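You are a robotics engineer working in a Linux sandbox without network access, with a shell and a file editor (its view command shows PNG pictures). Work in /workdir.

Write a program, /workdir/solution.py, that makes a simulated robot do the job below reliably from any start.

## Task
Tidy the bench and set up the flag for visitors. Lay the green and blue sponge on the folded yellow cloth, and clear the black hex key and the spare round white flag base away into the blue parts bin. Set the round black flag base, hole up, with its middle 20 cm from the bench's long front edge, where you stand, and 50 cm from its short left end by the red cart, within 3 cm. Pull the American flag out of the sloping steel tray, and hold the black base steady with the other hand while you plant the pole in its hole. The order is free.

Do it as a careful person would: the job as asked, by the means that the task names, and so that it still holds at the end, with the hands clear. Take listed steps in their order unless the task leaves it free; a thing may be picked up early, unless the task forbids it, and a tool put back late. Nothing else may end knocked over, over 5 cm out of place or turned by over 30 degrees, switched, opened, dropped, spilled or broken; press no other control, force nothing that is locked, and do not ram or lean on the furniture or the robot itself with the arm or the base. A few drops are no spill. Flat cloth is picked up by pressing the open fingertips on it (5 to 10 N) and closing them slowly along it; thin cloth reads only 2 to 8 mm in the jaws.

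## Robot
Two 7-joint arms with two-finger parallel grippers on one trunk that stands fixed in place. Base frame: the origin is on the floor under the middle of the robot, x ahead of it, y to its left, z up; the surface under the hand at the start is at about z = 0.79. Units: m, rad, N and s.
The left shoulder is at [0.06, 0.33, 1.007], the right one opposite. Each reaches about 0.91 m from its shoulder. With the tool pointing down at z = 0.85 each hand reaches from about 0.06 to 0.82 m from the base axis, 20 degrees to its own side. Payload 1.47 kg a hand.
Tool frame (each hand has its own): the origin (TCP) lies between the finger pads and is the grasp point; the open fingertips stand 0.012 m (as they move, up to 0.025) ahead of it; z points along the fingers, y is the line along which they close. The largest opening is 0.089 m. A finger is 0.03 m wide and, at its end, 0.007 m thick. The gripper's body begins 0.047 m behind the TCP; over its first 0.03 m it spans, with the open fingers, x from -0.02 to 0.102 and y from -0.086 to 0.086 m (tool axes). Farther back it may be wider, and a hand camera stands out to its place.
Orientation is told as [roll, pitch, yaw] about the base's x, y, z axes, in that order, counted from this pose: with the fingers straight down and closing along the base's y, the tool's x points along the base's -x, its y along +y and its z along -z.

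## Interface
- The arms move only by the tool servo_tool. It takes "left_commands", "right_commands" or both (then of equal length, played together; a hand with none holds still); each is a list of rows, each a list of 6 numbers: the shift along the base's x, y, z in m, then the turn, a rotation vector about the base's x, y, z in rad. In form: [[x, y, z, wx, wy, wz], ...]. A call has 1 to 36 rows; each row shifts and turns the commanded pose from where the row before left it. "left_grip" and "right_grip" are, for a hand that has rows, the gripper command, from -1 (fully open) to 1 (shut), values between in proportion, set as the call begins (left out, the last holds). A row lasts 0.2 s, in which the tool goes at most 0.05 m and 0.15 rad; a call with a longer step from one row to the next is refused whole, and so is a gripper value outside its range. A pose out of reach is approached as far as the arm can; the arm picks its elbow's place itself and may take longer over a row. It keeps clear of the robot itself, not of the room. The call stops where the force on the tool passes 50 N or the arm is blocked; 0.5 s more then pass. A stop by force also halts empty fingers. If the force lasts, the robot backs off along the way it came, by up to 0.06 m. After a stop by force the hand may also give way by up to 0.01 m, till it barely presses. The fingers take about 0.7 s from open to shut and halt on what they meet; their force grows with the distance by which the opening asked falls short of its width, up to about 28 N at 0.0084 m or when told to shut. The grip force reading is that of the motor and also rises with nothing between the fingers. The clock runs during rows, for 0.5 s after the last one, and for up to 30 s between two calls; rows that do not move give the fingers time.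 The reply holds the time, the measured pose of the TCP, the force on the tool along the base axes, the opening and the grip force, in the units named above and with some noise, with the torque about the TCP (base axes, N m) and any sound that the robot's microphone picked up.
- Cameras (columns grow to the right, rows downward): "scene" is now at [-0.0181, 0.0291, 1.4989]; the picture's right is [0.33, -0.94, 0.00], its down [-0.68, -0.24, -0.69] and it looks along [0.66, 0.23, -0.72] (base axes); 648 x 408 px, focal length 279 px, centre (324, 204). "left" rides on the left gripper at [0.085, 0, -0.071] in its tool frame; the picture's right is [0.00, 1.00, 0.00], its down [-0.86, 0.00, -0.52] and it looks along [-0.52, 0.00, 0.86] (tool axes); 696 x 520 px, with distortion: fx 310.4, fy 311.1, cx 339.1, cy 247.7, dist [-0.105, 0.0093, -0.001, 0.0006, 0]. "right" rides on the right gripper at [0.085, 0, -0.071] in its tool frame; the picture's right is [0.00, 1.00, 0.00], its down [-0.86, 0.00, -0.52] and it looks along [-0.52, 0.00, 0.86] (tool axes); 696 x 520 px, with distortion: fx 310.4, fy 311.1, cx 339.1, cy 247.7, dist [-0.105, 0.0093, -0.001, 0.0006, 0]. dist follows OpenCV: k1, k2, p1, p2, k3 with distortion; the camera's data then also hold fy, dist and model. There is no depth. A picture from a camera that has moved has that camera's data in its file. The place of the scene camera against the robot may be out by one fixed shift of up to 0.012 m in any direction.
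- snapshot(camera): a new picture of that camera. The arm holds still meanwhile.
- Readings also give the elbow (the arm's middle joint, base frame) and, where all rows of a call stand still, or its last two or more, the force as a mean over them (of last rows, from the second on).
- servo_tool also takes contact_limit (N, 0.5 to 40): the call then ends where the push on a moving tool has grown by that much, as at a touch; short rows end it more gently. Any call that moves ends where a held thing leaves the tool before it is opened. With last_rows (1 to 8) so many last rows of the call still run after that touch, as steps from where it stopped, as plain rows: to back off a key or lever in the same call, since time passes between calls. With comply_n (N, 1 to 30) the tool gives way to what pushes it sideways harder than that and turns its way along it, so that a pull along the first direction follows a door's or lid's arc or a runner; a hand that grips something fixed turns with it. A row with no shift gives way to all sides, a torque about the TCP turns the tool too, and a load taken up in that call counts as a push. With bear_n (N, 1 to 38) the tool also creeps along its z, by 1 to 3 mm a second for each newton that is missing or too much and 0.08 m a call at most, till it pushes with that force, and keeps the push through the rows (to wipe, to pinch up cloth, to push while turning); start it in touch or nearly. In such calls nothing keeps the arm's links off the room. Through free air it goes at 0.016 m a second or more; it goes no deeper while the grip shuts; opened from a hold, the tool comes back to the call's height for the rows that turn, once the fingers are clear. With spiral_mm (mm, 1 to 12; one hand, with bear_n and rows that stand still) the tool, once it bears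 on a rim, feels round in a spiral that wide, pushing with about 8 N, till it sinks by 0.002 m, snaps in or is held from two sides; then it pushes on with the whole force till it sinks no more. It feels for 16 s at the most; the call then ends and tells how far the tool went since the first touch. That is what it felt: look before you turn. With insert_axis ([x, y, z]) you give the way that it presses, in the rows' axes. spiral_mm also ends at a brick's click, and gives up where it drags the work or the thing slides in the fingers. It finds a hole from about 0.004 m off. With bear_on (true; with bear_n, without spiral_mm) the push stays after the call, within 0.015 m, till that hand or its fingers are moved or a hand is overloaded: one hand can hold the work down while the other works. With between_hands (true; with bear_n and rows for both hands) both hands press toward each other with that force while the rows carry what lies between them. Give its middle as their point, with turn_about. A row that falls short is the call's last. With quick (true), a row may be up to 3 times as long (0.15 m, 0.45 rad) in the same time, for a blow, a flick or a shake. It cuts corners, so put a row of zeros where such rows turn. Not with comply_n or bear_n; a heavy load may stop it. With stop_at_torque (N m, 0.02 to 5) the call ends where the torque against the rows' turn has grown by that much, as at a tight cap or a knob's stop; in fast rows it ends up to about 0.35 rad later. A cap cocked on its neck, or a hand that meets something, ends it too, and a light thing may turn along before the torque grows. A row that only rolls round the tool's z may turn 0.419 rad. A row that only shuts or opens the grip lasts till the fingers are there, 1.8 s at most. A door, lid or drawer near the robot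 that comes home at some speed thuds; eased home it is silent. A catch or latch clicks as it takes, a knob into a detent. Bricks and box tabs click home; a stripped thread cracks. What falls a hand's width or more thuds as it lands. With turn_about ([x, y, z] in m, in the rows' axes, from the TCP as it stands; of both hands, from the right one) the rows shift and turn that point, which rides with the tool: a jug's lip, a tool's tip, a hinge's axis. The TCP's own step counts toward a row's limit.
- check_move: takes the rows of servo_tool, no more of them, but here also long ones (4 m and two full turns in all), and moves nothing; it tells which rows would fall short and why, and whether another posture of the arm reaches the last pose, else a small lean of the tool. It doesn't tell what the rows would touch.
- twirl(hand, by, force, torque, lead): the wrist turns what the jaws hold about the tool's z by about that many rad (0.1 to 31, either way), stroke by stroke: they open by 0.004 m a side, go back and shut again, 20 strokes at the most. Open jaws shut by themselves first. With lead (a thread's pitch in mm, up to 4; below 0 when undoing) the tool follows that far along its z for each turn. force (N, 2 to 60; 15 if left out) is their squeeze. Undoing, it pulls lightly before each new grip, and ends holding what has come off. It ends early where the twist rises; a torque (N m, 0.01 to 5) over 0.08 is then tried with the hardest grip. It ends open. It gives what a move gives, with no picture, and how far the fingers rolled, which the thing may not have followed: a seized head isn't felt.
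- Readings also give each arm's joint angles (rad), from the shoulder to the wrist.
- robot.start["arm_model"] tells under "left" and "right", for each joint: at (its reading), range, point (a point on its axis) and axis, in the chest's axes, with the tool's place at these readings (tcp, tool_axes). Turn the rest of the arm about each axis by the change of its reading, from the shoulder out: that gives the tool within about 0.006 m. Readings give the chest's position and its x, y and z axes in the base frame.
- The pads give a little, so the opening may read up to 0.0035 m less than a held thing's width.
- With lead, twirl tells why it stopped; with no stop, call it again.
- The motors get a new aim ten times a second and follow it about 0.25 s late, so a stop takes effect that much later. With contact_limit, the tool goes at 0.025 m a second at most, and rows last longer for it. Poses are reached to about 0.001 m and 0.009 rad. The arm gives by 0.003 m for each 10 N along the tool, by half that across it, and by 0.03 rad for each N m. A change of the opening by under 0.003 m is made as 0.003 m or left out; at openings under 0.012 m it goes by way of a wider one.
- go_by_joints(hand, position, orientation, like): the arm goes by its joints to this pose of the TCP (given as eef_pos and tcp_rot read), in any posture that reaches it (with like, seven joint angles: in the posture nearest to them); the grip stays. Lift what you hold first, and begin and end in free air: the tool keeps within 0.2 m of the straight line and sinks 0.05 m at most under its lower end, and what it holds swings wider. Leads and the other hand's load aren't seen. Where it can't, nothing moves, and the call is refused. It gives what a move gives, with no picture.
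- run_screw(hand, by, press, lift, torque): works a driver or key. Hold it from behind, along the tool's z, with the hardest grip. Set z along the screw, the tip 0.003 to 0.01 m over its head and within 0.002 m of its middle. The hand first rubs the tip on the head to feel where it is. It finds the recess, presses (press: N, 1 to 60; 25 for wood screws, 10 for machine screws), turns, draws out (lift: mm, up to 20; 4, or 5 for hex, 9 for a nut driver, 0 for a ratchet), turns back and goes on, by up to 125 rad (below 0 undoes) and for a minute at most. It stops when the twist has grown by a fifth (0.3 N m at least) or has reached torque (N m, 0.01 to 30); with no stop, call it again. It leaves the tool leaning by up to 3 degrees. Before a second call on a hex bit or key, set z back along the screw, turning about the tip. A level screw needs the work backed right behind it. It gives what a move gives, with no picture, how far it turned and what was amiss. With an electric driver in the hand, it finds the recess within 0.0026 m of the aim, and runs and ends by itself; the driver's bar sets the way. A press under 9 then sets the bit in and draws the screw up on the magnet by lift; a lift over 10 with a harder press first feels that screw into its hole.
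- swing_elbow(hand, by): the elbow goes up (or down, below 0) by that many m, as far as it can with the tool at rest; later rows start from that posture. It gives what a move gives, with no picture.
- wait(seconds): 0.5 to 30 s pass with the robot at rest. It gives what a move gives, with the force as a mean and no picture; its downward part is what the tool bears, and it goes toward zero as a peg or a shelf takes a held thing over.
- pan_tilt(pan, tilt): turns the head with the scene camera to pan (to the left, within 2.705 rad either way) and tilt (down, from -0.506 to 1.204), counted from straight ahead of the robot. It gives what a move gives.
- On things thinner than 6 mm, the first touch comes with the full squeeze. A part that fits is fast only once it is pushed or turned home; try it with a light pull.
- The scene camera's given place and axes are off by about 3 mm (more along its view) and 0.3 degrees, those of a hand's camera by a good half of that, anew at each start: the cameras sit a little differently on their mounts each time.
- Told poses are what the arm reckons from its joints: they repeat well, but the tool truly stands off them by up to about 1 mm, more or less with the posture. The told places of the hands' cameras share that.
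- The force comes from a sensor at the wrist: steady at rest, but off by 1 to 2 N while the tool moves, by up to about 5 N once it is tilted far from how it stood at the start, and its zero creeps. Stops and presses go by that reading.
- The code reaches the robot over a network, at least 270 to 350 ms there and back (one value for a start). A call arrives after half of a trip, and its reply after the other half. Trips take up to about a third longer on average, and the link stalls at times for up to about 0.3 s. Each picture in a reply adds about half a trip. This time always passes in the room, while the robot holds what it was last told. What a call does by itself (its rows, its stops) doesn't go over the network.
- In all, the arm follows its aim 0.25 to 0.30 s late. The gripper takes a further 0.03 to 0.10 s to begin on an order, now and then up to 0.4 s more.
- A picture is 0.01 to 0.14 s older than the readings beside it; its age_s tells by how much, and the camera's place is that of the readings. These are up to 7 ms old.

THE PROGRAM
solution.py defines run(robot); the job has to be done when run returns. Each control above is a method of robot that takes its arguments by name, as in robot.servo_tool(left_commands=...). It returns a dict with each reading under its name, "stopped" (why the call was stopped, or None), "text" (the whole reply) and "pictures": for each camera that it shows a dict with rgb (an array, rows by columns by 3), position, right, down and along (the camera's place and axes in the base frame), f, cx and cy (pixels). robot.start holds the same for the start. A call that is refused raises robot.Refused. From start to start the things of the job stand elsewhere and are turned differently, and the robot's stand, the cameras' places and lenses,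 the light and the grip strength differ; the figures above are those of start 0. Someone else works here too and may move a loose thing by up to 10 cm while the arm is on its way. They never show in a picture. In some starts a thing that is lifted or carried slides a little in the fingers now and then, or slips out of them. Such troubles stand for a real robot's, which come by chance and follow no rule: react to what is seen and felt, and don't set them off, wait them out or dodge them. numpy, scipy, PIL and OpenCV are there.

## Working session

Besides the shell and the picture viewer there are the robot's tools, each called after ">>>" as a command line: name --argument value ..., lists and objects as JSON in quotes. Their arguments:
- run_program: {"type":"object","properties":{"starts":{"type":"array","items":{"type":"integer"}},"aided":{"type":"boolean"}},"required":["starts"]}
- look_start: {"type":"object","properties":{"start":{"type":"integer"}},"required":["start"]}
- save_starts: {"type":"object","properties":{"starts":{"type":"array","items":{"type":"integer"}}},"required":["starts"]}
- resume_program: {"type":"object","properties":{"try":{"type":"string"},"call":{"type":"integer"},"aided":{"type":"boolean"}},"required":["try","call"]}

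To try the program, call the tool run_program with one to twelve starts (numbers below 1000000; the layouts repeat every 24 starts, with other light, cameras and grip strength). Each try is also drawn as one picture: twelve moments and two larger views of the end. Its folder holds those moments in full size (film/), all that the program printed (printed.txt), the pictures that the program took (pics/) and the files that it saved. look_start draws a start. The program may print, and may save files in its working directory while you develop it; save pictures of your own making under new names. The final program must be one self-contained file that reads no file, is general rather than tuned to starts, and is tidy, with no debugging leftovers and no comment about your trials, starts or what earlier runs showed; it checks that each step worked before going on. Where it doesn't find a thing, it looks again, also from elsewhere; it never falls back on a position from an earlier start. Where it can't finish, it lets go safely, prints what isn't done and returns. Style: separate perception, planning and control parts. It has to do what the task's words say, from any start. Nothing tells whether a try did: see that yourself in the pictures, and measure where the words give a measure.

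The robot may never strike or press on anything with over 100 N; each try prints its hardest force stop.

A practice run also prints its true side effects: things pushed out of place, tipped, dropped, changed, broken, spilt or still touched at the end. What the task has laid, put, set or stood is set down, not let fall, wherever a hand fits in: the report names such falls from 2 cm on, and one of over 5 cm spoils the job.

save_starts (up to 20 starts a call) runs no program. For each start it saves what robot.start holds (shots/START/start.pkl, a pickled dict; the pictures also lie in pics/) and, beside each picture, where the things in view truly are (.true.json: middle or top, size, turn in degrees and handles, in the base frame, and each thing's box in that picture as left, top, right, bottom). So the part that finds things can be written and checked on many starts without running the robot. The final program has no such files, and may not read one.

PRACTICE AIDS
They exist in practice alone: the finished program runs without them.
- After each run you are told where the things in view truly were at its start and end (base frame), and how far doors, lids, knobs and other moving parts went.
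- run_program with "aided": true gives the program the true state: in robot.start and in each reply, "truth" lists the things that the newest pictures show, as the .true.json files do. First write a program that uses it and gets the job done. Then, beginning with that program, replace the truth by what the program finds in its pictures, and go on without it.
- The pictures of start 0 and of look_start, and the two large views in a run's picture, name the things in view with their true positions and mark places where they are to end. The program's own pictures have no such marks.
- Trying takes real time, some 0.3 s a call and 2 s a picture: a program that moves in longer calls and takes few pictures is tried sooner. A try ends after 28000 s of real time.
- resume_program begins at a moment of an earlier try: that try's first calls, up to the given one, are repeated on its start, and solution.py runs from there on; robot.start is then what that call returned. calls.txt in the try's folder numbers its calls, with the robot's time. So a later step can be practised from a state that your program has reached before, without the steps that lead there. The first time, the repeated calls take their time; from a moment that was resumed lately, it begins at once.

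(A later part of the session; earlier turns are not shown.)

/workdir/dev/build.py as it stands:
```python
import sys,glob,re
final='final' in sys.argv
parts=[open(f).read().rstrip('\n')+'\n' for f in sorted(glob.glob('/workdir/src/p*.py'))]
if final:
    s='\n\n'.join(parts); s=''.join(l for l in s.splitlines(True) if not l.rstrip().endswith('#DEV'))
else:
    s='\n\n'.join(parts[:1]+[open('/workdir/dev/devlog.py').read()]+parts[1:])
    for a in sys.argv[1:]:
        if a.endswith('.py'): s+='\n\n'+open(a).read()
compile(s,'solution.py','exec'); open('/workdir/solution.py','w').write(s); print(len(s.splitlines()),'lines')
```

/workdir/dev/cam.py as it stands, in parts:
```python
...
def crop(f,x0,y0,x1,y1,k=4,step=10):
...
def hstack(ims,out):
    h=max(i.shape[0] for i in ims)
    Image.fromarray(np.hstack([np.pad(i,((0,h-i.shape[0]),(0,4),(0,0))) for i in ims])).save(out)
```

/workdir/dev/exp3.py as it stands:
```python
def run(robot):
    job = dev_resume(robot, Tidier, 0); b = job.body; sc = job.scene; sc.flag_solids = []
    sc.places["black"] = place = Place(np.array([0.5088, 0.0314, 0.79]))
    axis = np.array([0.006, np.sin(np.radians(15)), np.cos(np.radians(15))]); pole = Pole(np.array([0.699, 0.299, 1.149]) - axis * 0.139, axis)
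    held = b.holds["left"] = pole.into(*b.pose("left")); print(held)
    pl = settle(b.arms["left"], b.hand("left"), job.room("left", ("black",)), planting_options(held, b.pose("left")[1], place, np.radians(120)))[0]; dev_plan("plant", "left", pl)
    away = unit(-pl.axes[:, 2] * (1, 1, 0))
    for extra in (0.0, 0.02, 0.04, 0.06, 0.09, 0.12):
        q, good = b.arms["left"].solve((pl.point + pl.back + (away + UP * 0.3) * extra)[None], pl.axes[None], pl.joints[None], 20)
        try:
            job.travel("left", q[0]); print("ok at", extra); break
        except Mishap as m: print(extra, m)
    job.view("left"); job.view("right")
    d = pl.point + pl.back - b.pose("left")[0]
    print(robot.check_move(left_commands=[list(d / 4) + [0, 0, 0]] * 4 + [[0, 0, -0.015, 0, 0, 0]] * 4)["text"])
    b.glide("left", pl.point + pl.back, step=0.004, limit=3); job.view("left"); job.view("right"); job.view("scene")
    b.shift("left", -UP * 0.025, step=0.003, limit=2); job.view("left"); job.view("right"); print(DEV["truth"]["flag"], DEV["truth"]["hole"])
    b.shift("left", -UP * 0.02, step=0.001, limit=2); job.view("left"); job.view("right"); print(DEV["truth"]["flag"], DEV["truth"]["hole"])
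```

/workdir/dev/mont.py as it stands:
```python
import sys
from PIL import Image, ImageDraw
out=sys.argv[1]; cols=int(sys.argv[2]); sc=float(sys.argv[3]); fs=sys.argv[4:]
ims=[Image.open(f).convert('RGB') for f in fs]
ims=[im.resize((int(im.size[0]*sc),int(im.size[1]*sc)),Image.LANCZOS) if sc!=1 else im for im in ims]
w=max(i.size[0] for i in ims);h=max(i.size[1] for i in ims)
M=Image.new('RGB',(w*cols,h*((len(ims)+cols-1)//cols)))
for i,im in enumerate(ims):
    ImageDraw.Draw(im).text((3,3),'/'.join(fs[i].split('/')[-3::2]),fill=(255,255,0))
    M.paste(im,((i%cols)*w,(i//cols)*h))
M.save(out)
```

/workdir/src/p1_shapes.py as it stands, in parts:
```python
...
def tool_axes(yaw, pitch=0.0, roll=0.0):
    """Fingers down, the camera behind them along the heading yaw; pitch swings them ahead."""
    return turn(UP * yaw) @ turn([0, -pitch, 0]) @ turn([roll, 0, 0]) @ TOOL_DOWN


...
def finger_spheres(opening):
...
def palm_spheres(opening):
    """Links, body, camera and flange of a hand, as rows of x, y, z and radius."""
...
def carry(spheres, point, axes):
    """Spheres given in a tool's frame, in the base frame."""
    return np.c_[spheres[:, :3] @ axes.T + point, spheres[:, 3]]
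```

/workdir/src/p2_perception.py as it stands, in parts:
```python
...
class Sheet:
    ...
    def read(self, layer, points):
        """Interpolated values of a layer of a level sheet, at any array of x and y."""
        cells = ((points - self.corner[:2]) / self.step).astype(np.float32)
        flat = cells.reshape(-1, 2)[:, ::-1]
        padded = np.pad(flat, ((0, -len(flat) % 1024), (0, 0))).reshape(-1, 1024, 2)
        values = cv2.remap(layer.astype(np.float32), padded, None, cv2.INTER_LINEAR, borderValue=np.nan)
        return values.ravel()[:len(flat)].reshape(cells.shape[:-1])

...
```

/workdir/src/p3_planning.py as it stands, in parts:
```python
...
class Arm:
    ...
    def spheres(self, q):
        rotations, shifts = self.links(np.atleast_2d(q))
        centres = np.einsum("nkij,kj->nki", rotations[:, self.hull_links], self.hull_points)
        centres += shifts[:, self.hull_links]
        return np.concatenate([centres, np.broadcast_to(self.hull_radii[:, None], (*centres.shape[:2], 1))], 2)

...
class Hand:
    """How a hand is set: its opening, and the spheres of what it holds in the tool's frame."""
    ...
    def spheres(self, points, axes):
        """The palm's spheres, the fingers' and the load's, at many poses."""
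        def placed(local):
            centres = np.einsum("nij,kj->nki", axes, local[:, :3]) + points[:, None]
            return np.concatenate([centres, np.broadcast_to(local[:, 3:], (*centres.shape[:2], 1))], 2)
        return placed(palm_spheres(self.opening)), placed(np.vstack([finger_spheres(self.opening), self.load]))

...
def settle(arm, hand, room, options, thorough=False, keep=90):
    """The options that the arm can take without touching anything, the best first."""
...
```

```bash
cd /tmp; cat > /workdir/dev/t_gap.py <<'EOF'
import sys; sys.path.insert(0,'/workdir'); from solution import *
def hand(o,p,a): return carry(np.vstack([finger_spheres(o),palm_spheres(o),[(0,0,-.21,.05),(0,0,-.25,.06)]]),p,a)
def gap(A,B):
    d=np.linalg.norm(A[:,None,:3]-B[None,:,:3],axis=2)-A[:,None,3]-B[None,:,3]; i,j=np.unravel_index(d.argmin(),d.shape); return d.min(),i,j
for name,R in (('grip47',hand(.021,np.array([-.0145,0,.041]),tool_axes(0,np.radians(47)))),
               ('grip50',hand(.021,np.array([-.0165,0,.043]),tool_axes(0,np.radians(50)))),
               ('press45',hand(.03,np.array([-.031,0,.035]),tool_axes(0,np.radians(45)))),
               ('top62',hand(.021,np.array([-.014,0,.034]),tool_axes(np.pi,np.radians(-62)))),
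               ('side55',hand(.0,np.array([-.048,0,.027]),tool_axes(np.pi/2,0,np.radians(-55)))),
               ):
    print(name,'floor',round((R[12+2:,2]-R[14:,3]).min(),3),'pole',round(gap(R[14:],np.array([(0,0,h,.0025) for h in np.arange(.04,.3,.005)]))[0],3))
    for dist in (.06,.08,.10,.125,.14):
      for slant in (48,60):
        row=[]
        for apart in (70,90,110,125,140,160,180):
            a=tool_axes(-np.radians(apart),np.radians(slant))
            row.append(min(gap(R,hand(.005,np.array([0,0,.007+dist+h])-.013*a[:,2],a)) for h in (0,.012,.025,.04)))
        print('  ',dist,slant,[f'{g*1e3:.0f}({i},{j})' for g,i,j in row])
EOF
python3 /workdir/dev/t_gap.py
```

```text
grip47 floor 0.01 pole 0.023
   0.06 48 ['-17(34,17)', '-6(34,17)', '2(11,5)', '3(11,5)', '5(11,2)', '6(11,2)', '6(4,8)']
   0.06 60 ['-24(34,17)', '-11(26,17)', '1(11,5)', '2(11,5)', '4(11,5)', '5(11,2)', '5(4,9)']
   0.08 48 ['-8(37,17)', '6(34,17)', '17(11,2)', '17(11,2)', '17(11,2)', '16(42,0)', '18(42,0)']
   0.08 60 ['-12(34,17)', '2(34,17)', '18(11,2)', '17(11,2)', '17(11,2)', '17(11,2)', '17(4,9)']
   0.1 48 ['-5(42,16)', '12(42,16)', '19(42,3)', '19(42,0)', '17(42,0)', '16(42,0)', '18(42,0)']
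   0.1 60 ['-3(37,17)', '15(37,17)', '20(42,3)', '20(42,0)', '18(42,0)', '17(42,0)', '19(42,0)']
   0.125 48 ['4(43,17)', '19(42,3)', '19(42,3)', '19(42,0)', '17(42,0)', '16(42,0)', '18(42,0)']
   0.125 60 ['4(43,17)', '19(42,3)', '20(42,3)', '20(42,0)', '18(42,0)', '17(42,0)', '19(42,0)']
   0.14 48 ['16(43,16)', '21(42,5)', '23(42,3)', '22(42,0)', '20(42,0)', '20(42,0)', '21(42,0)']
   0.14 60 ['12(43,17)', '20(42,5)', '23(42,5)', '23(42,1)', '22(42,0)', '21(42,0)', '23(42,0)']
grip50 floor 0.006 pole 0.025
   0.06 48 ['-13(34,17)', '-4(26,17)', '2(11,5)', '4(11,5)', '5(10,2)', '5(10,2)', '5(3,9)']
   0.06 60 ['-19(34,17)', '-9(26,17)', '1(11,5)', '2(11,5)', '5(11,5)', '5(10,2)', '5(10,2)']
   0.08 48 ['-6(42,17)', '9(34,17)', '16(11,2)', '16(11,2)', '16(11,2)', '17(11,2)', '18(11,2)']
   0.08 60 ['-8(34,17)', '6(34,17)', '17(11,2)', '17(11,2)', '16(11,2)', '16(11,2)', '17(4,9)']
   0.1 48 ['-4(42,17)', '15(42,16)', '26(42,3)', '26(42,0)', '24(42,0)', '23(42,0)', '25(42,0)']
   0.1 60 ['0(42,17)', '19(34,17)', '26(42,3)', '26(42,0)', '25(42,0)', '24(42,0)', '26(42,0)']
   0.125 48 ['7(43,17)', '24(42,16)', '26(42,3)', '26(42,0)', '24(42,0)', '23(42,0)', '25(42,0)']
   0.125 60 ['6(43,17)', '24(42,16)', '26(42,3)', '26(42,0)', '25(42,0)', '24(42,0)', '26(42,0)']
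   0.14 48 ['19(43,17)', '27(42,5)', '30(42,3)', '29(42,0)', '27(42,0)', '26(42,0)', '27(42,0)']
   0.14 60 ['15(43,17)', '27(42,5)', '30(42,5)', '30(42,1)', '28(42,0)', '28(42,0)', '29(42,0)']
press45 floor 0.008 pole 0.039
   0.06 48 ['-5(42,17)', '6(26,17)', '18(11,5)', '19(10,2)', '19(10,2)', '20(10,2)', '21(10,2)']
   0.06 60 ['-10(26,27)', '1(26,17)', '17(11,5)', '19(11,5)', '19(10,2)', '19(10,2)', '20(3,9)']
   0.08 48 ['-4(42,17)', '17(42,17)', '31(11,2)', '31(11,2)', '30(42,0)', '30(42,0)', '31(42,0)']
   0.08 60 ['1(42,17)', '15(34,17)', '31(26,17)', '31(11,2)', '31(42,0)', '31(42,0)', '32(42,0)']
   0.1 48 ['-1(42,17)', '19(42,17)', '32(42,3)', '32(42,3)', '31(42,0)', '30(42,0)', '31(42,0)']
   0.1 60 ['1(42,17)', '23(42,17)', '32(42,3)', '33(42,0)', '31(42,0)', '31(42,0)', '32(42,0)']
   0.125 48 ['12(43,17)', '29(43,17)', '33(42,3)', '33(42,0)', '31(42,0)', '30(42,0)', '31(42,0)']
   0.125 60 ['10(43,17)', '30(42,16)', '33(42,3)', '33(42,0)', '32(42,0)', '31(42,0)', '32(42,0)']
   0.14 48 ['24(43,17)', '34(42,5)', '37(42,3)', '36(42,0)', '34(42,0)', '34(42,0)', '35(42,0)']
   0.14 60 ['19(43,17)', '34(42,5)', '37(42,5)', '37(42,1)', '36(42,0)', '35(42,0)', '37(42,0)']
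top62 floor 0.022 pole 0.02
   0.06 48 ['-3(45,16)', '5(27,17)', '8(6,2)', '8(6,2)', '9(6,2)', '9(5,2)', '10(5,2)']
   0.06 60 ['-9(32,17)', '-2(27,17)', '8(6,5)', '9(6,5)', '8(6,2)', '8(6,2)', '9(6,2)']
   0.08 48 ['-7(45,16)', '7(45,15)', '11(45,3)', '11(45,3)', '12(45,3)', '12(45,0)', '14(45,0)']
   0.08 60 ['-2(45,15)', '11(45,4)', '11(45,3)', '12(45,3)', '12(45,0)', '11(45,0)', '13(45,0)']
   0.1 48 ['-7(45,16)', '7(45,16)', '7(45,3)', '8(45,3)', '6(45,0)', '5(45,0)', '6(45,0)']
   0.1 60 ['-3(45,15)', '8(45,3)', '8(45,3)', '8(45,0)', '6(45,0)', '6(45,0)', '7(45,0)']
   0.125 48 ['-5(45,15)', '7(45,15)', '7(45,3)', '7(45,3)', '6(45,0)', '5(45,0)', '7(45,0)']
   0.125 60 ['-3(45,15)', '7(45,3)', '8(45,3)', '8(45,0)', '6(45,0)', '6(45,0)', '7(45,0)']
   0.14 48 ['3(45,15)', '8(45,3)', '7(45,3)', '8(45,3)', '6(45,0)', '5(45,0)', '6(45,0)']
   0.14 60 ['1(45,15)', '8(45,3)', '8(45,3)', '8(45,0)', '6(45,0)', '6(45,0)', '7(45,0)']
side55 floor 0.004 pole 0.043
   0.06 48 ['0(22,17)', '20(22,17)', '30(17,3)', '30(17,3)', '28(17,0)', '28(17,0)', '29(17,0)']
   0.06 60 ['1(22,17)', '24(22,17)', '30(17,3)', '31(17,0)', '29(17,0)', '28(17,0)', '30(17,0)']
   0.08 48 ['14(22,17)', '28(22,17)', '30(17,3)', '30(17,0)', '28(17,0)', '28(17,0)', '29(17,0)']
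   0.08 60 ['9(22,17)', '28(22,17)', '31(17,3)', '31(17,0)', '29(17,0)', '29(17,0)', '30(17,0)']
   0.1 48 ['30(32,17)', '34(17,5)', '37(17,1)', '36(17,0)', '34(17,0)', '34(17,0)', '35(17,0)']
   0.1 60 ['25(32,17)', '33(17,5)', '36(17,5)', '36(17,1)', '36(17,1)', '36(17,0)', '37(17,0)']
   0.125 48 ['45(17,5)', '46(17,2)', '47(17,2)', '47(17,2)', '49(17,2)', '49(17,1)', '51(17,1)']
   0.125 60 ['43(32,17)', '46(17,5)', '46(17,2)', '46(17,2)', '47(17,2)', '48(17,2)', '50(17,2)']
   0.14 48 ['55(17,2)', '55(17,2)', '56(17,2)', '57(17,2)', '58(17,2)', '59(17,2)', '61(17,2)']
   0.14 60 ['55(17,5)', '55(17,2)', '55(17,2)', '55(17,2)', '56(17,2)', '57(17,2)', '58(17,2)']
```

```bash
cd /workdir; python3 dev/mont.py /tmp/a.png 3 0.8 $(ls runs/007_start0/pics/*left.png | tail -n 4 | sed -n '1p;2p;4p') $(ls runs/007_start0/pics/*right.png | tail -n 3)
```

```text
(no output)
```

View /tmp/a.png

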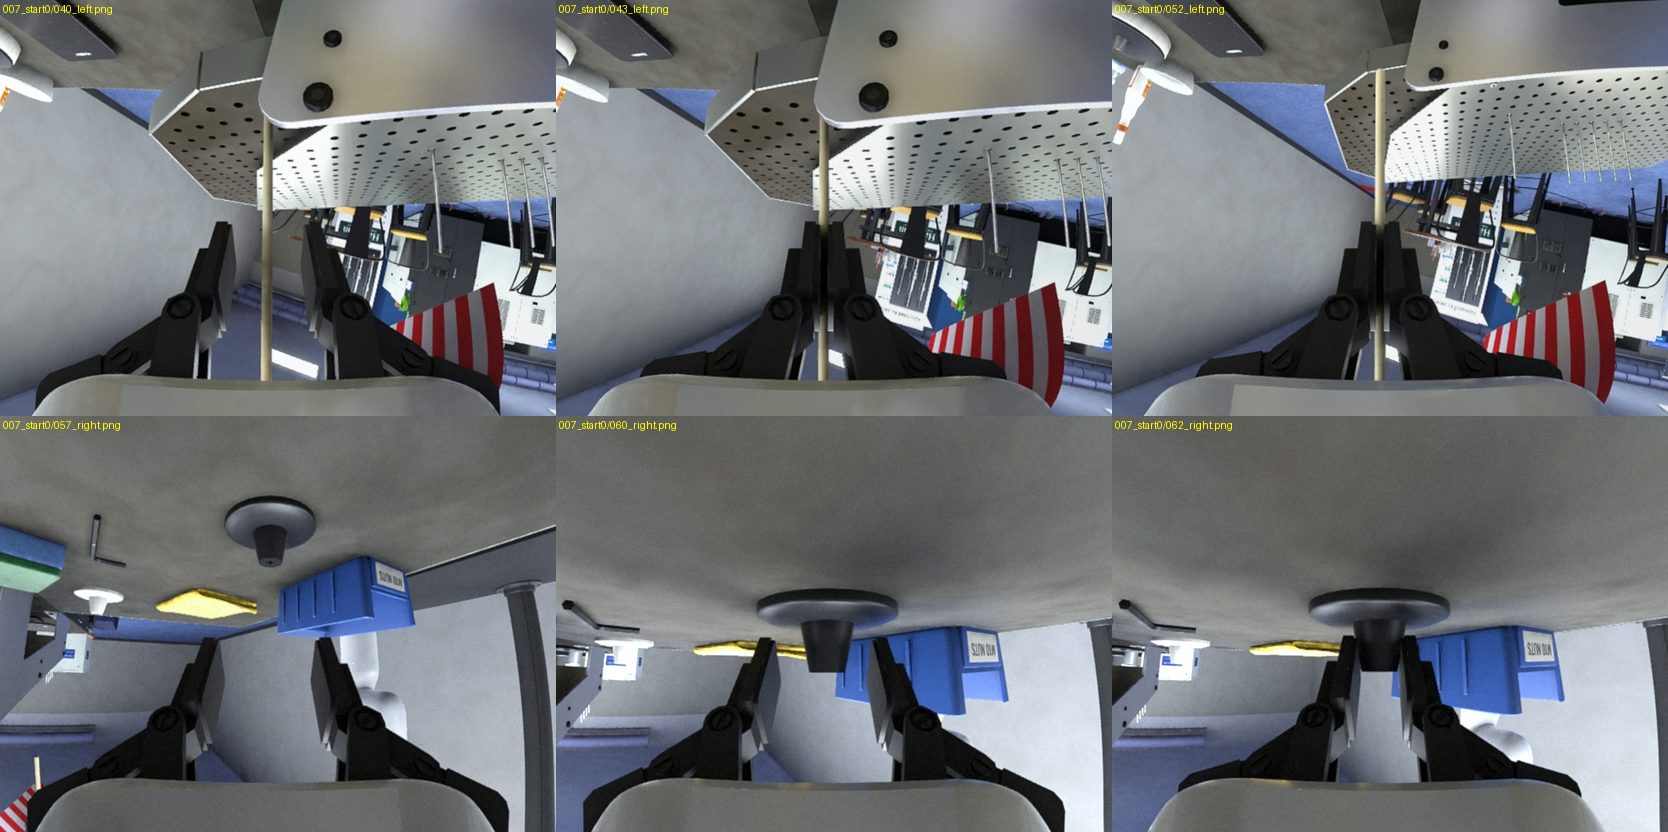

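```bash
cd /workdir; python3 - <<'EOF'
p='dev/exp3.py'; s=open(p).read()
s=s.replace('pl = settle(b.arms["left"], b.hand("left"),','pl = settle(b.arms["left"], Hand(0.005, held.spheres()[5:]),')
open(p,'w').write(s)
EOF
python3 dev/build.py dev/exp3.py
```

```text
1585 lines
```

>>> resume_program --try "007_start0" --call 47 --aided true

```text
start 0: the program ran to its end; ended at 137 s after 17 calls; force stops 0; side effects: stand black is still touched; flag is still touched; picture: runs/009_start0/film.png
truly, at the start (base frame, m): sponge middle [0.713, 0.174, 0.806]; folded cleaning cloth middle [0.478, 0.298, 0.8], turned -106.0 degrees; flag desk stand middle [0.668, 0.011, 0.806], turned 26.0 degrees; demo bench top [0.69, -0.16, 0.79], turned -90.0 degrees; small american flag middle [0.778, 0.282, 1.081], turned 124.0 degrees; black stand's hole top [0.668, 0.011, 0.797], turned 26.0 degrees; flag desk stand middle [0.651, 0.325, 0.806], turned -115.0 degrees; parts bin middle [0.361, 0.103, 0.822], turned -3.0 degrees; hex key middle [0.622, 0.125, 0.792], turned 82.0 degrees
truly, at the end (base frame, m): sponge middle [0.713, 0.174, 0.806]; folded cleaning cloth middle [0.478, 0.298, 0.8], turned -106.0 degrees; flag desk stand middle [0.509, 0.031, 0.806], turned -15.0 degrees; demo bench top [0.69, -0.16, 0.79], turned -90.0 degrees; small american flag middle [0.51, 0.032, 0.961], turned 128.0 degrees; black stand's hole top [0.509, 0.031, 0.797], turned -15.0 degrees; flag desk stand middle [0.651, 0.325, 0.806], turned -115.0 degrees; parts bin middle [0.361, 0.103, 0.822], turned -3.0 degrees; hex key middle [0.622, 0.125, 0.792], turned 82.0 degrees; flag cloth middle [0.534, 0.067, 0.994], its own corners [[0.507, 0.035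, 0.973], [0.553, 0.104, 0.917], [0.607, 0.037, 0.972], [0.507, 0.035, 1.074]], 38% lying open; nut middle [0.382, 0.082, 0.798], turned 87.0 degrees; washer middle [0.384, 0.127, 0.795], turned 87.0 degrees; bolt middle [0.346, 0.104, 0.803], turned 87.0 degrees; pin block middle [0.63, -0.224, 0.803], turned -90.0 degrees; locating pin middle [0.648, -0.233, 0.845], turned -90.0 degrees; locating pin middle [0.648, -0.251, 0.845], turned -90.0 degrees
truly, parts that move: kitchen scale tare button slides from 0 (shut) to 2 (open) mm: -0 at the start, -0 to -0 on the way, -0 at the end
[  0] seen bin [0.3605 0.1019 0.79  ] yaw 267 q 0.94 None 
[  0] seen cloth [0.4794 0.2963 0.79  ] yaw -16 q 0.87 None 
[  0] seen block [ 0.6278 -0.224   0.79  ] yaw -3 q 0.68 None 
[  0] seen scale [ 0.821  -0.2057  0.79  ] yaw 0 q 0.91 None 
[  0] seen sponge [0.7129 0.1717 0.79  ] yaw 62 q 0.96 (0.089, 0.06, 0.032) 
[  0] seen white [0.6504 0.323  0.79  ] yaw 0 q 1.00 None 
[  0] seen black [0.6659 0.0105 0.79  ] yaw 0 q 1.00 None 
[  0] seen key [0.6344 0.121  0.79  ] yaw 83 q 1.00 1 
[  1]    wait r {'seconds': 0.5} p [0.5165 0.0181 0.8317] w 0.0216 gf 27.8 F [ 0.9 -0.1 -0.1] t 113.5 cpu 5  
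Pole(tip=array([ 0.0747, -0.0005,  0.0772]), axis=array([-0.7439,  0.0006, -0.6683]))
[  1] PLAN plant left  cost 0.58 [0.5014 0.0331 0.9042] z [ 0.73 -0.13 -0.67] x [-0.66  0.12 -0.74] back [0.   0.   0.06] q [ 0.51 -0.08  0.09  2.37 -1.39  0.31 -1.47]
0.0 a move was refused (it found no way there; nothing moved)
[  2]    go_by l  p [0.5116 0.1869 1.1036] w 0.0047 gf 25.9 F [-0.1  0.  -0.1] t 119.5 cpu 6  
[  3]    go_by l  p [0.4815 0.0365 0.9707] w 0.0047 gf 26.9 F [ 0.1  0.  -0.1] t 124.5 cpu 6  
ok at 0.02
[  4]    snap left
[  5]    snap right
every row is in reach
[  6]    servo l {'contact_limit': 3} p [0.5014 0.0325 0.9637] w 0.0047 gf 25.6 F [ 0.2 -0.6  0.6] t 128.0 cpu 6  
[  7]    snap left
[  8]    snap right
[  9]    snap scene
[ 10]    servo l {'contact_limit': 2} p [0.5018 0.0333 0.9385] w 0.0047 gf 26.4 F [ 0.2 -0.2  0.5] t 132.2 cpu 6  
[ 11]    snap left
[ 12]    snap right
{'name': 'small american flag', 'centre': [0.51, 0.032, 0.971], 'size': [0.008, 0.008, 0.278], 'yaw': 128.0, 'tilt': 0, 'foot_top_z': [0.831, 1.11]} {'name': "black stand's hole", 'top': [0.509, 0.031, 0.797], 'size': [0.006, 0.006], 'yaw': -15.0}
[ 13]    servo l {'contact_limit': 2} p [0.5016 0.0333 0.9289] w 0.0047 gf 25.7 F [ 0.1 -0.4  0.9] t 136.2 cpu 6 STOP stopped in row 11 (left hand): the force on the tool changed by as much as was asked; the commanded pose now lies on the row's line, as far along as the tool got 
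[ 14]    snap left
[ 15]    snap right
{'name': 'small american flag', 'centre': [0.51, 0.032, 0.961], 'size': [0.008, 0.008, 0.278], 'yaw': 128.0, 'tilt': 0, 'foot_top_z': [0.822, 1.1]} {'name': "black stand's hole", 'top': [0.509, 0.031, 0.797], 'size': [0.006, 0.006], 'yaw': -15.0}
```

```bash
cd /workdir; ls runs/009_start0/pics; python3 - <<'EOF'
import sys,glob; sys.path.insert(0,'/workdir/dev'); from cam import *
L=sorted(glob.glob('runs/009_start0/pics/*left.png'))[-4:]; R=sorted(glob.glob('runs/009_start0/pics/*right.png'))[-4:]
top=np.hstack([crop(f,280,0,400,170,3) for f in L]); bot=np.hstack([crop(f,280,290,400,460,3) for f in R])
full=np.vstack([cv2.resize(np.array(Image.open(f).convert('RGB')),(683,510)) for f in (L[2],R[2])])
Image.fromarray(np.hstack([np.vstack([top,bot]),full])).save('/tmp/a.png')
EOF
```

```text
064_right.json
064_right.png
071_left.json
071_left.png
072_right.json
072_right.png
076_left.json
076_left.png
077_right.json
077_right.png
078_scene.json
078_scene.png
080_left.json
080_left.png
081_right.json
081_right.png
084_left.json
084_left.png
085_right.json
085_right.png
```

View /tmp/a.png

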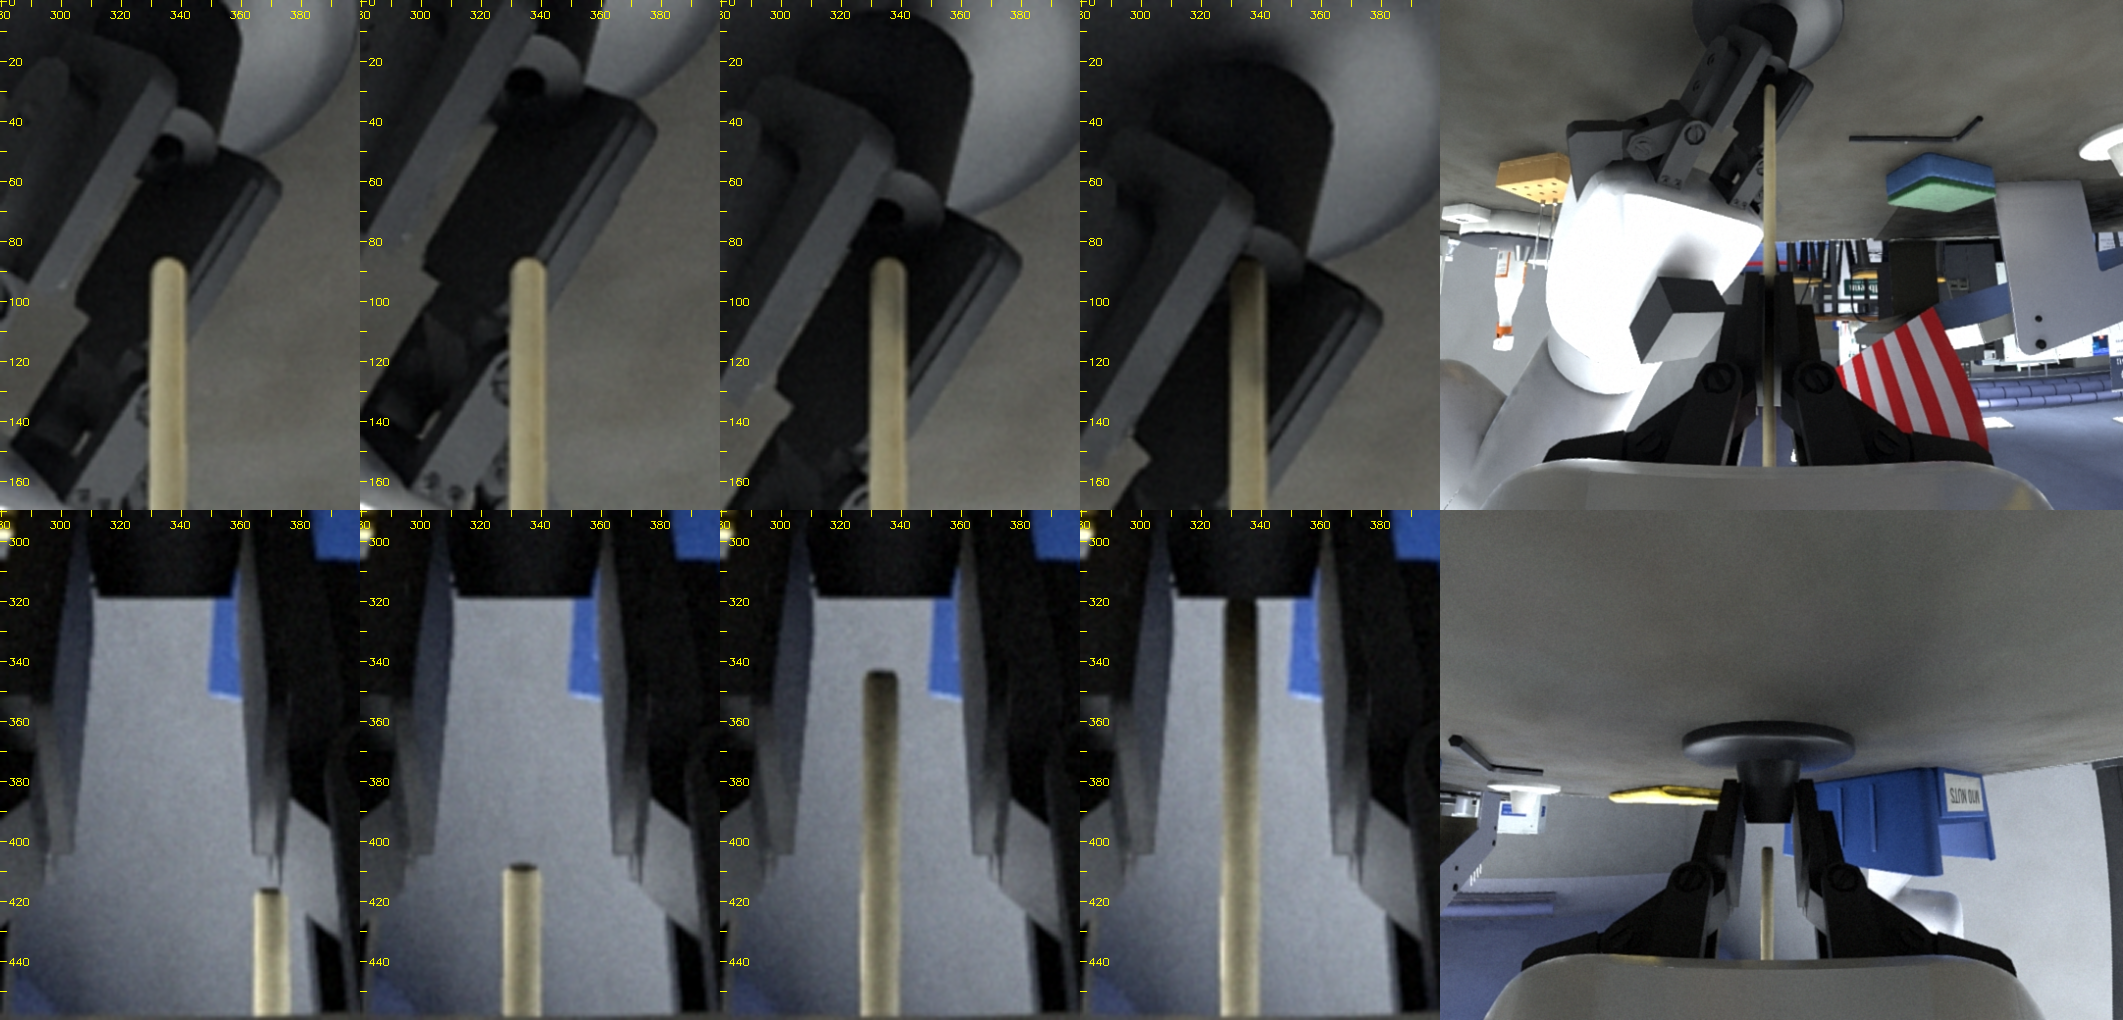

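```bash
cd /workdir; wc -l src/*.py dev/*.py; ls runs; cat src/p1_shapes.py
```

```text
  214 src/p1_shapes.py
  492 src/p2_perception.py
  454 src/p3_planning.py
   96 src/p4_control.py
  251 src/p5_job.py
   31 dev/base.py
   10 dev/build.py
   39 dev/cam.py
   52 dev/devlog.py
   23 dev/exp1.py
   34 dev/exp2.py
   18 dev/exp3.py
   24 dev/fake.py
   36 dev/kin.py
   11 dev/mont.py
   20 dev/replay.py
   18 dev/t_gap.py
    4 dev/t_survey.py
   17 dev/test_plan.py
   34 dev/test_start.py
 1878 total
002_start0
003_start0
004_start0
004_start1
005_start1
006_start0
007_start0
008_start0
009_start0
"""Tidy the bench and plant the flag with a two-armed robot.

The parts, in order: shapes (sizes of the things, the furniture and the hands), perception
(pictures to places), planning (places to arm postures and paths), control (guarded moves)
and the job itself. Lengths are in m, angles in rad, forces in N, all in the base frame.
"""
import copy
import heapq
import itertools
from dataclasses import dataclass, field, replace

import cv2
import numpy as np
from scipy.spatial import ConvexHull
from scipy.spatial.transform import Rotation

# ======================================================================================
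# Shapes
# ======================================================================================

BENCH_Z = 0.79
BENCH_DEPTH, BENCH_LENGTH = 0.76, 1.38
GOAL_ON_BENCH = (0.20, -0.50)

SPONGE = (0.089, 0.060, 0.032)
CLOTH = (0.136, 0.136, 0.018)
BIN = (0.150, 0.100, 0.065)
BLOCK = (0.055, 0.075, 0.027)
SCALE = (0.215, 0.165, 0.022)
PIN_HEIGHT = 0.105
KEY_LONG, KEY_SHORT, KEY_THICK = 0.0925, 0.0335, 0.005
DISC_RADIUS, DISC_THICK = 0.036, 0.005
BOSS_RADIUS, BOSS_HEIGHT = 0.009, 0.032
HOLE_DEPTH = 0.025
POLE_LENGTH, POLE_BARE, POLE_RADIUS = 0.278, 0.151, 0.0025
FULL_OPENING = 0.089

UP = np.array([0.0, 0.0, 1.0])
TOOL_DOWN = np.diag([-1.0, 1.0, -1.0])
SIDES = ("left", "right")


def unit(v):
    v = np.asarray(v, float)
    return v / np.linalg.norm(v, axis=-1, keepdims=True)


def turn(vector):
    return Rotation.from_rotvec(vector).as_matrix()


def turn_between(start, end):
    """Rotation vector that takes the axes `start` to the axes `end`."""
    return Rotation.from_matrix(end @ np.swapaxes(start, -1, -2)).as_rotvec()


def align(a, b):
    """Shortest rotation that takes the direction a to the direction b."""
    axis = np.cross(a, b)
    size = np.linalg.norm(axis)
    return turn(axis / size * np.arctan2(size, a @ b)) if size > 1e-9 else np.eye(3)


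def heading(angle):
    return np.array([np.cos(angle), np.sin(angle), 0.0])


def wrap(angle, period=2 * np.pi):
    return (angle + period / 2) % period - period / 2


def tool_axes(yaw, pitch=0.0, roll=0.0):
    """Fingers down, the camera behind them along the heading yaw; pitch swings them ahead."""
    return turn(UP * yaw) @ turn([0, -pitch, 0]) @ turn([roll, 0, 0]) @ TOOL_DOWN


def box(xs, ys, zs):
    return np.array(list(itertools.product(xs, ys, zs)), float)


def block(size):
    return box((-size[0] / 2, size[0] / 2), (-size[1] / 2, size[1] / 2), (0, size[2]))


def ring(radius, z, count=12):
    a = np.arange(count) * 2 * np.pi / count
    return np.c_[radius * np.cos(a), radius * np.sin(a), np.full(count, z)]


def half_spaces(points):
    return np.unique(ConvexHull(points).equations.round(5), axis=0)


@dataclass
class Place:
    """Where a thing lies: the point under its middle, its turn, and how well it was seen."""
    point: np.ndarray
    yaw: float = 0.0
    quality: float = 1.0
    form: object = None

    def to_base(self, local):
        return np.asarray(local, float) @ turn(UP * self.yaw).T + self.point

    def to_local(self, points):
        return (np.asarray(points, float) - self.point) @ turn(UP * self.yaw)

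    def distance(self, other):
        return float(np.linalg.norm((self.point - other.point)[:2]))


@dataclass
class Pole:
    """The flag's pole: its bare end, and the direction from there to the flag."""
    tip: np.ndarray
    axis: np.ndarray

    def at(self, distance):
        return self.tip + np.multiply.outer(distance, self.axis)

    def out_of(self, point, axes):
        """The pole, given in a tool's frame, in the base frame."""
        return Pole(axes @ self.tip + point, axes @ self.axis)

    def into(self, point, axes):
        return Pole((self.tip - point) @ axes, self.axis @ axes)

    def spheres(self):
        along = np.linspace(0.004, POLE_LENGTH, 24)
        return np.c_[self.at(along), np.where(along > POLE_BARE, 0.012, 0.004)]


# Convex parts in each thing's own frame. The bin's low front wall is at its +x end.
BIN_WALLS = [box((-0.075, 0.075), (0.045, 0.050), (0, BIN[2])),
             box((-0.075, 0.075), (-0.050, -0.045), (0, BIN[2])),
             box((-0.075, -0.061), (-0.050, 0.050), (0, BIN[2])),
             box((0.069, 0.075), (-0.050, 0.050), (0, 0.035))]
BASE_PARTS = [np.vstack([ring(DISC_RADIUS, 0), ring(DISC_RADIUS, DISC_THICK + 0.002)]),
              np.vstack([ring(0.013, DISC_THICK, 8), ring(BOSS_RADIUS, BOSS_HEIGHT, 8)])]
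PARTS = {"sponge": [block(SPONGE)], "cloth": [block(CLOTH)], "bin": BIN_WALLS,
         "white": BASE_PARTS, "black": BASE_PARTS, "scale": [block(SCALE)],
         "block": [block(BLOCK), box((0.006, 0.028), (-0.036, 0.036), (0, PIN_HEIGHT))]}

# Fixed furniture in the bench's frame: the origin is its front left corner, x runs from
# the front edge to the back and y to the left, so the top lies at negative y.
TRAY = [np.vstack([box((0.440, 0.78), (-0.285,), (0, 0.205)),
                   box((0.440, 0.78), (0.135,), (0, 0.095))]),
        np.array([(x, y, z + dz) for dz in (0, 0.038) for x, y, z in (
            (0.441, -0.27, 0.143), (0.443, -0.317, 0.156), (0.487, -0.375, 0.171),
            (0.71, -0.44, 0.190), (0.78, -0.39, 0.176), (0.78, -0.27, 0.143))])]
SURROUNDS = [box((0.50, 0.78), (-0.2, 0.135), (0, 0.25)),
             box((0.35, 0.85), (0.0, 0.45), (0, 0.06)),
             box((0.35, 0.78), (-1.20, -0.88), (0, 0.13)),
             box((0.22, 0.78), (-1.45, -1.17), (0, 0.33))]
OVER_TRAY = box((0.43, 0.58), (-0.33, -0.08), (0.14, 0.46))

# The robot's own stand and head, in the base frame.
TRUNK = [box((-0.15, 0.17), (-0.45, 0.45), (0.0, 0.76)), box((-0.10, 0.06), (-0.07, 0.11), (0.7, 1.58)),
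         box((-0.01, 0.13), (0.26, 0.40), (0.7, 0.88)), box((-0.01, 0.13), (-0.40, -0.26), (0.7, 0.88))]


def parts_of(name, place, margin=0.0):
    """The convex parts of a thing where it lies, each widened by the margin."""
    if name == "sponge":
        parts = [block(place.form)]
    elif name == "key":
        half, thick = KEY_LONG / 2, KEY_THICK / 2
        parts = [box((-half, half), (-thick, thick), (0, KEY_THICK)),
                 box((half - thick, half + thick), (0, place.form * KEY_SHORT), (0, KEY_THICK))]
    else:
        parts = PARTS[name]
    if margin:
        parts = [(part[:, None] + ring(margin, 0, 4)).reshape(-1, 3) for part in parts]
    return [place.to_base(part) for part in parts]


def fingertip(opening):
    """How far the fingertips stand ahead of the TCP."""
    return float(np.interp(opening, (0, 0.022, 0.044, 0.067, 0.089),
                           (0.0245, 0.0252, 0.0235, 0.0194, 0.0123)))


def finger_spheres(opening):
    tip, half = fingertip(opening), opening / 2
    spheres = []
    for s in (-1, 1):
        spheres += [(x, s * (half + 0.003), tip - 0.004, 0.004) for x in (-0.011, 0, 0.011)]
        spheres += [(x, s * (half + 0.006), tip - back, 0.007)
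                    for x in (-0.008, 0.008) for back in (0.015, 0.030)]
    return np.array(spheres)


def palm_spheres(opening):
    """Links, body, camera and flange of a hand, as rows of x, y, z and radius."""
    tip = fingertip(opening)
    joint = np.array([opening / 2 + 0.009, tip - 0.044])
    knuckle = np.array([np.interp(opening, (0, 0.044, 0.089), (0.045, 0.064, 0.078)),
                        tip - np.interp(opening, (0, 0.044, 0.089), (0.064, 0.071, 0.077))])
    links = [joint + t * (knuckle - joint) for t in (0, 0.33, 0.67, 1)]
    spheres = [(0, s * y, z, 0.009) for s in (-1, 1) for y, z in links]
    spheres += [(x, y, -0.058, 0.012) for x in (-0.009, 0.019) for y in np.linspace(-0.04, 0.04, 5)]
    spheres += [(0.004, y, -0.078, 0.029) for y in (-0.026, 0, 0.026)]
    spheres += [(0.001, y, z, r) for y in (-0.014, 0.014) for z, r in ((-0.105, 0.035), (-0.135, 0.038))]
    spheres += [(0, 0, -0.175, 0.044), (0, 0.046, -0.162, 0.013), (0, -0.046, -0.162, 0.013),
                (-0.042, 0, -0.091, 0.018), (-0.042, 0, -0.108, 0.018),
                (0.055, 0, -0.107, 0.009), (0.091, 0, -0.080, 0.019)]
    return np.array(spheres)


def carry(spheres, point, axes):
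    """Spheres given in a tool's frame, in the base frame."""
    return np.c_[spheres[:, :3] @ axes.T + point, spheres[:, 3]]
```

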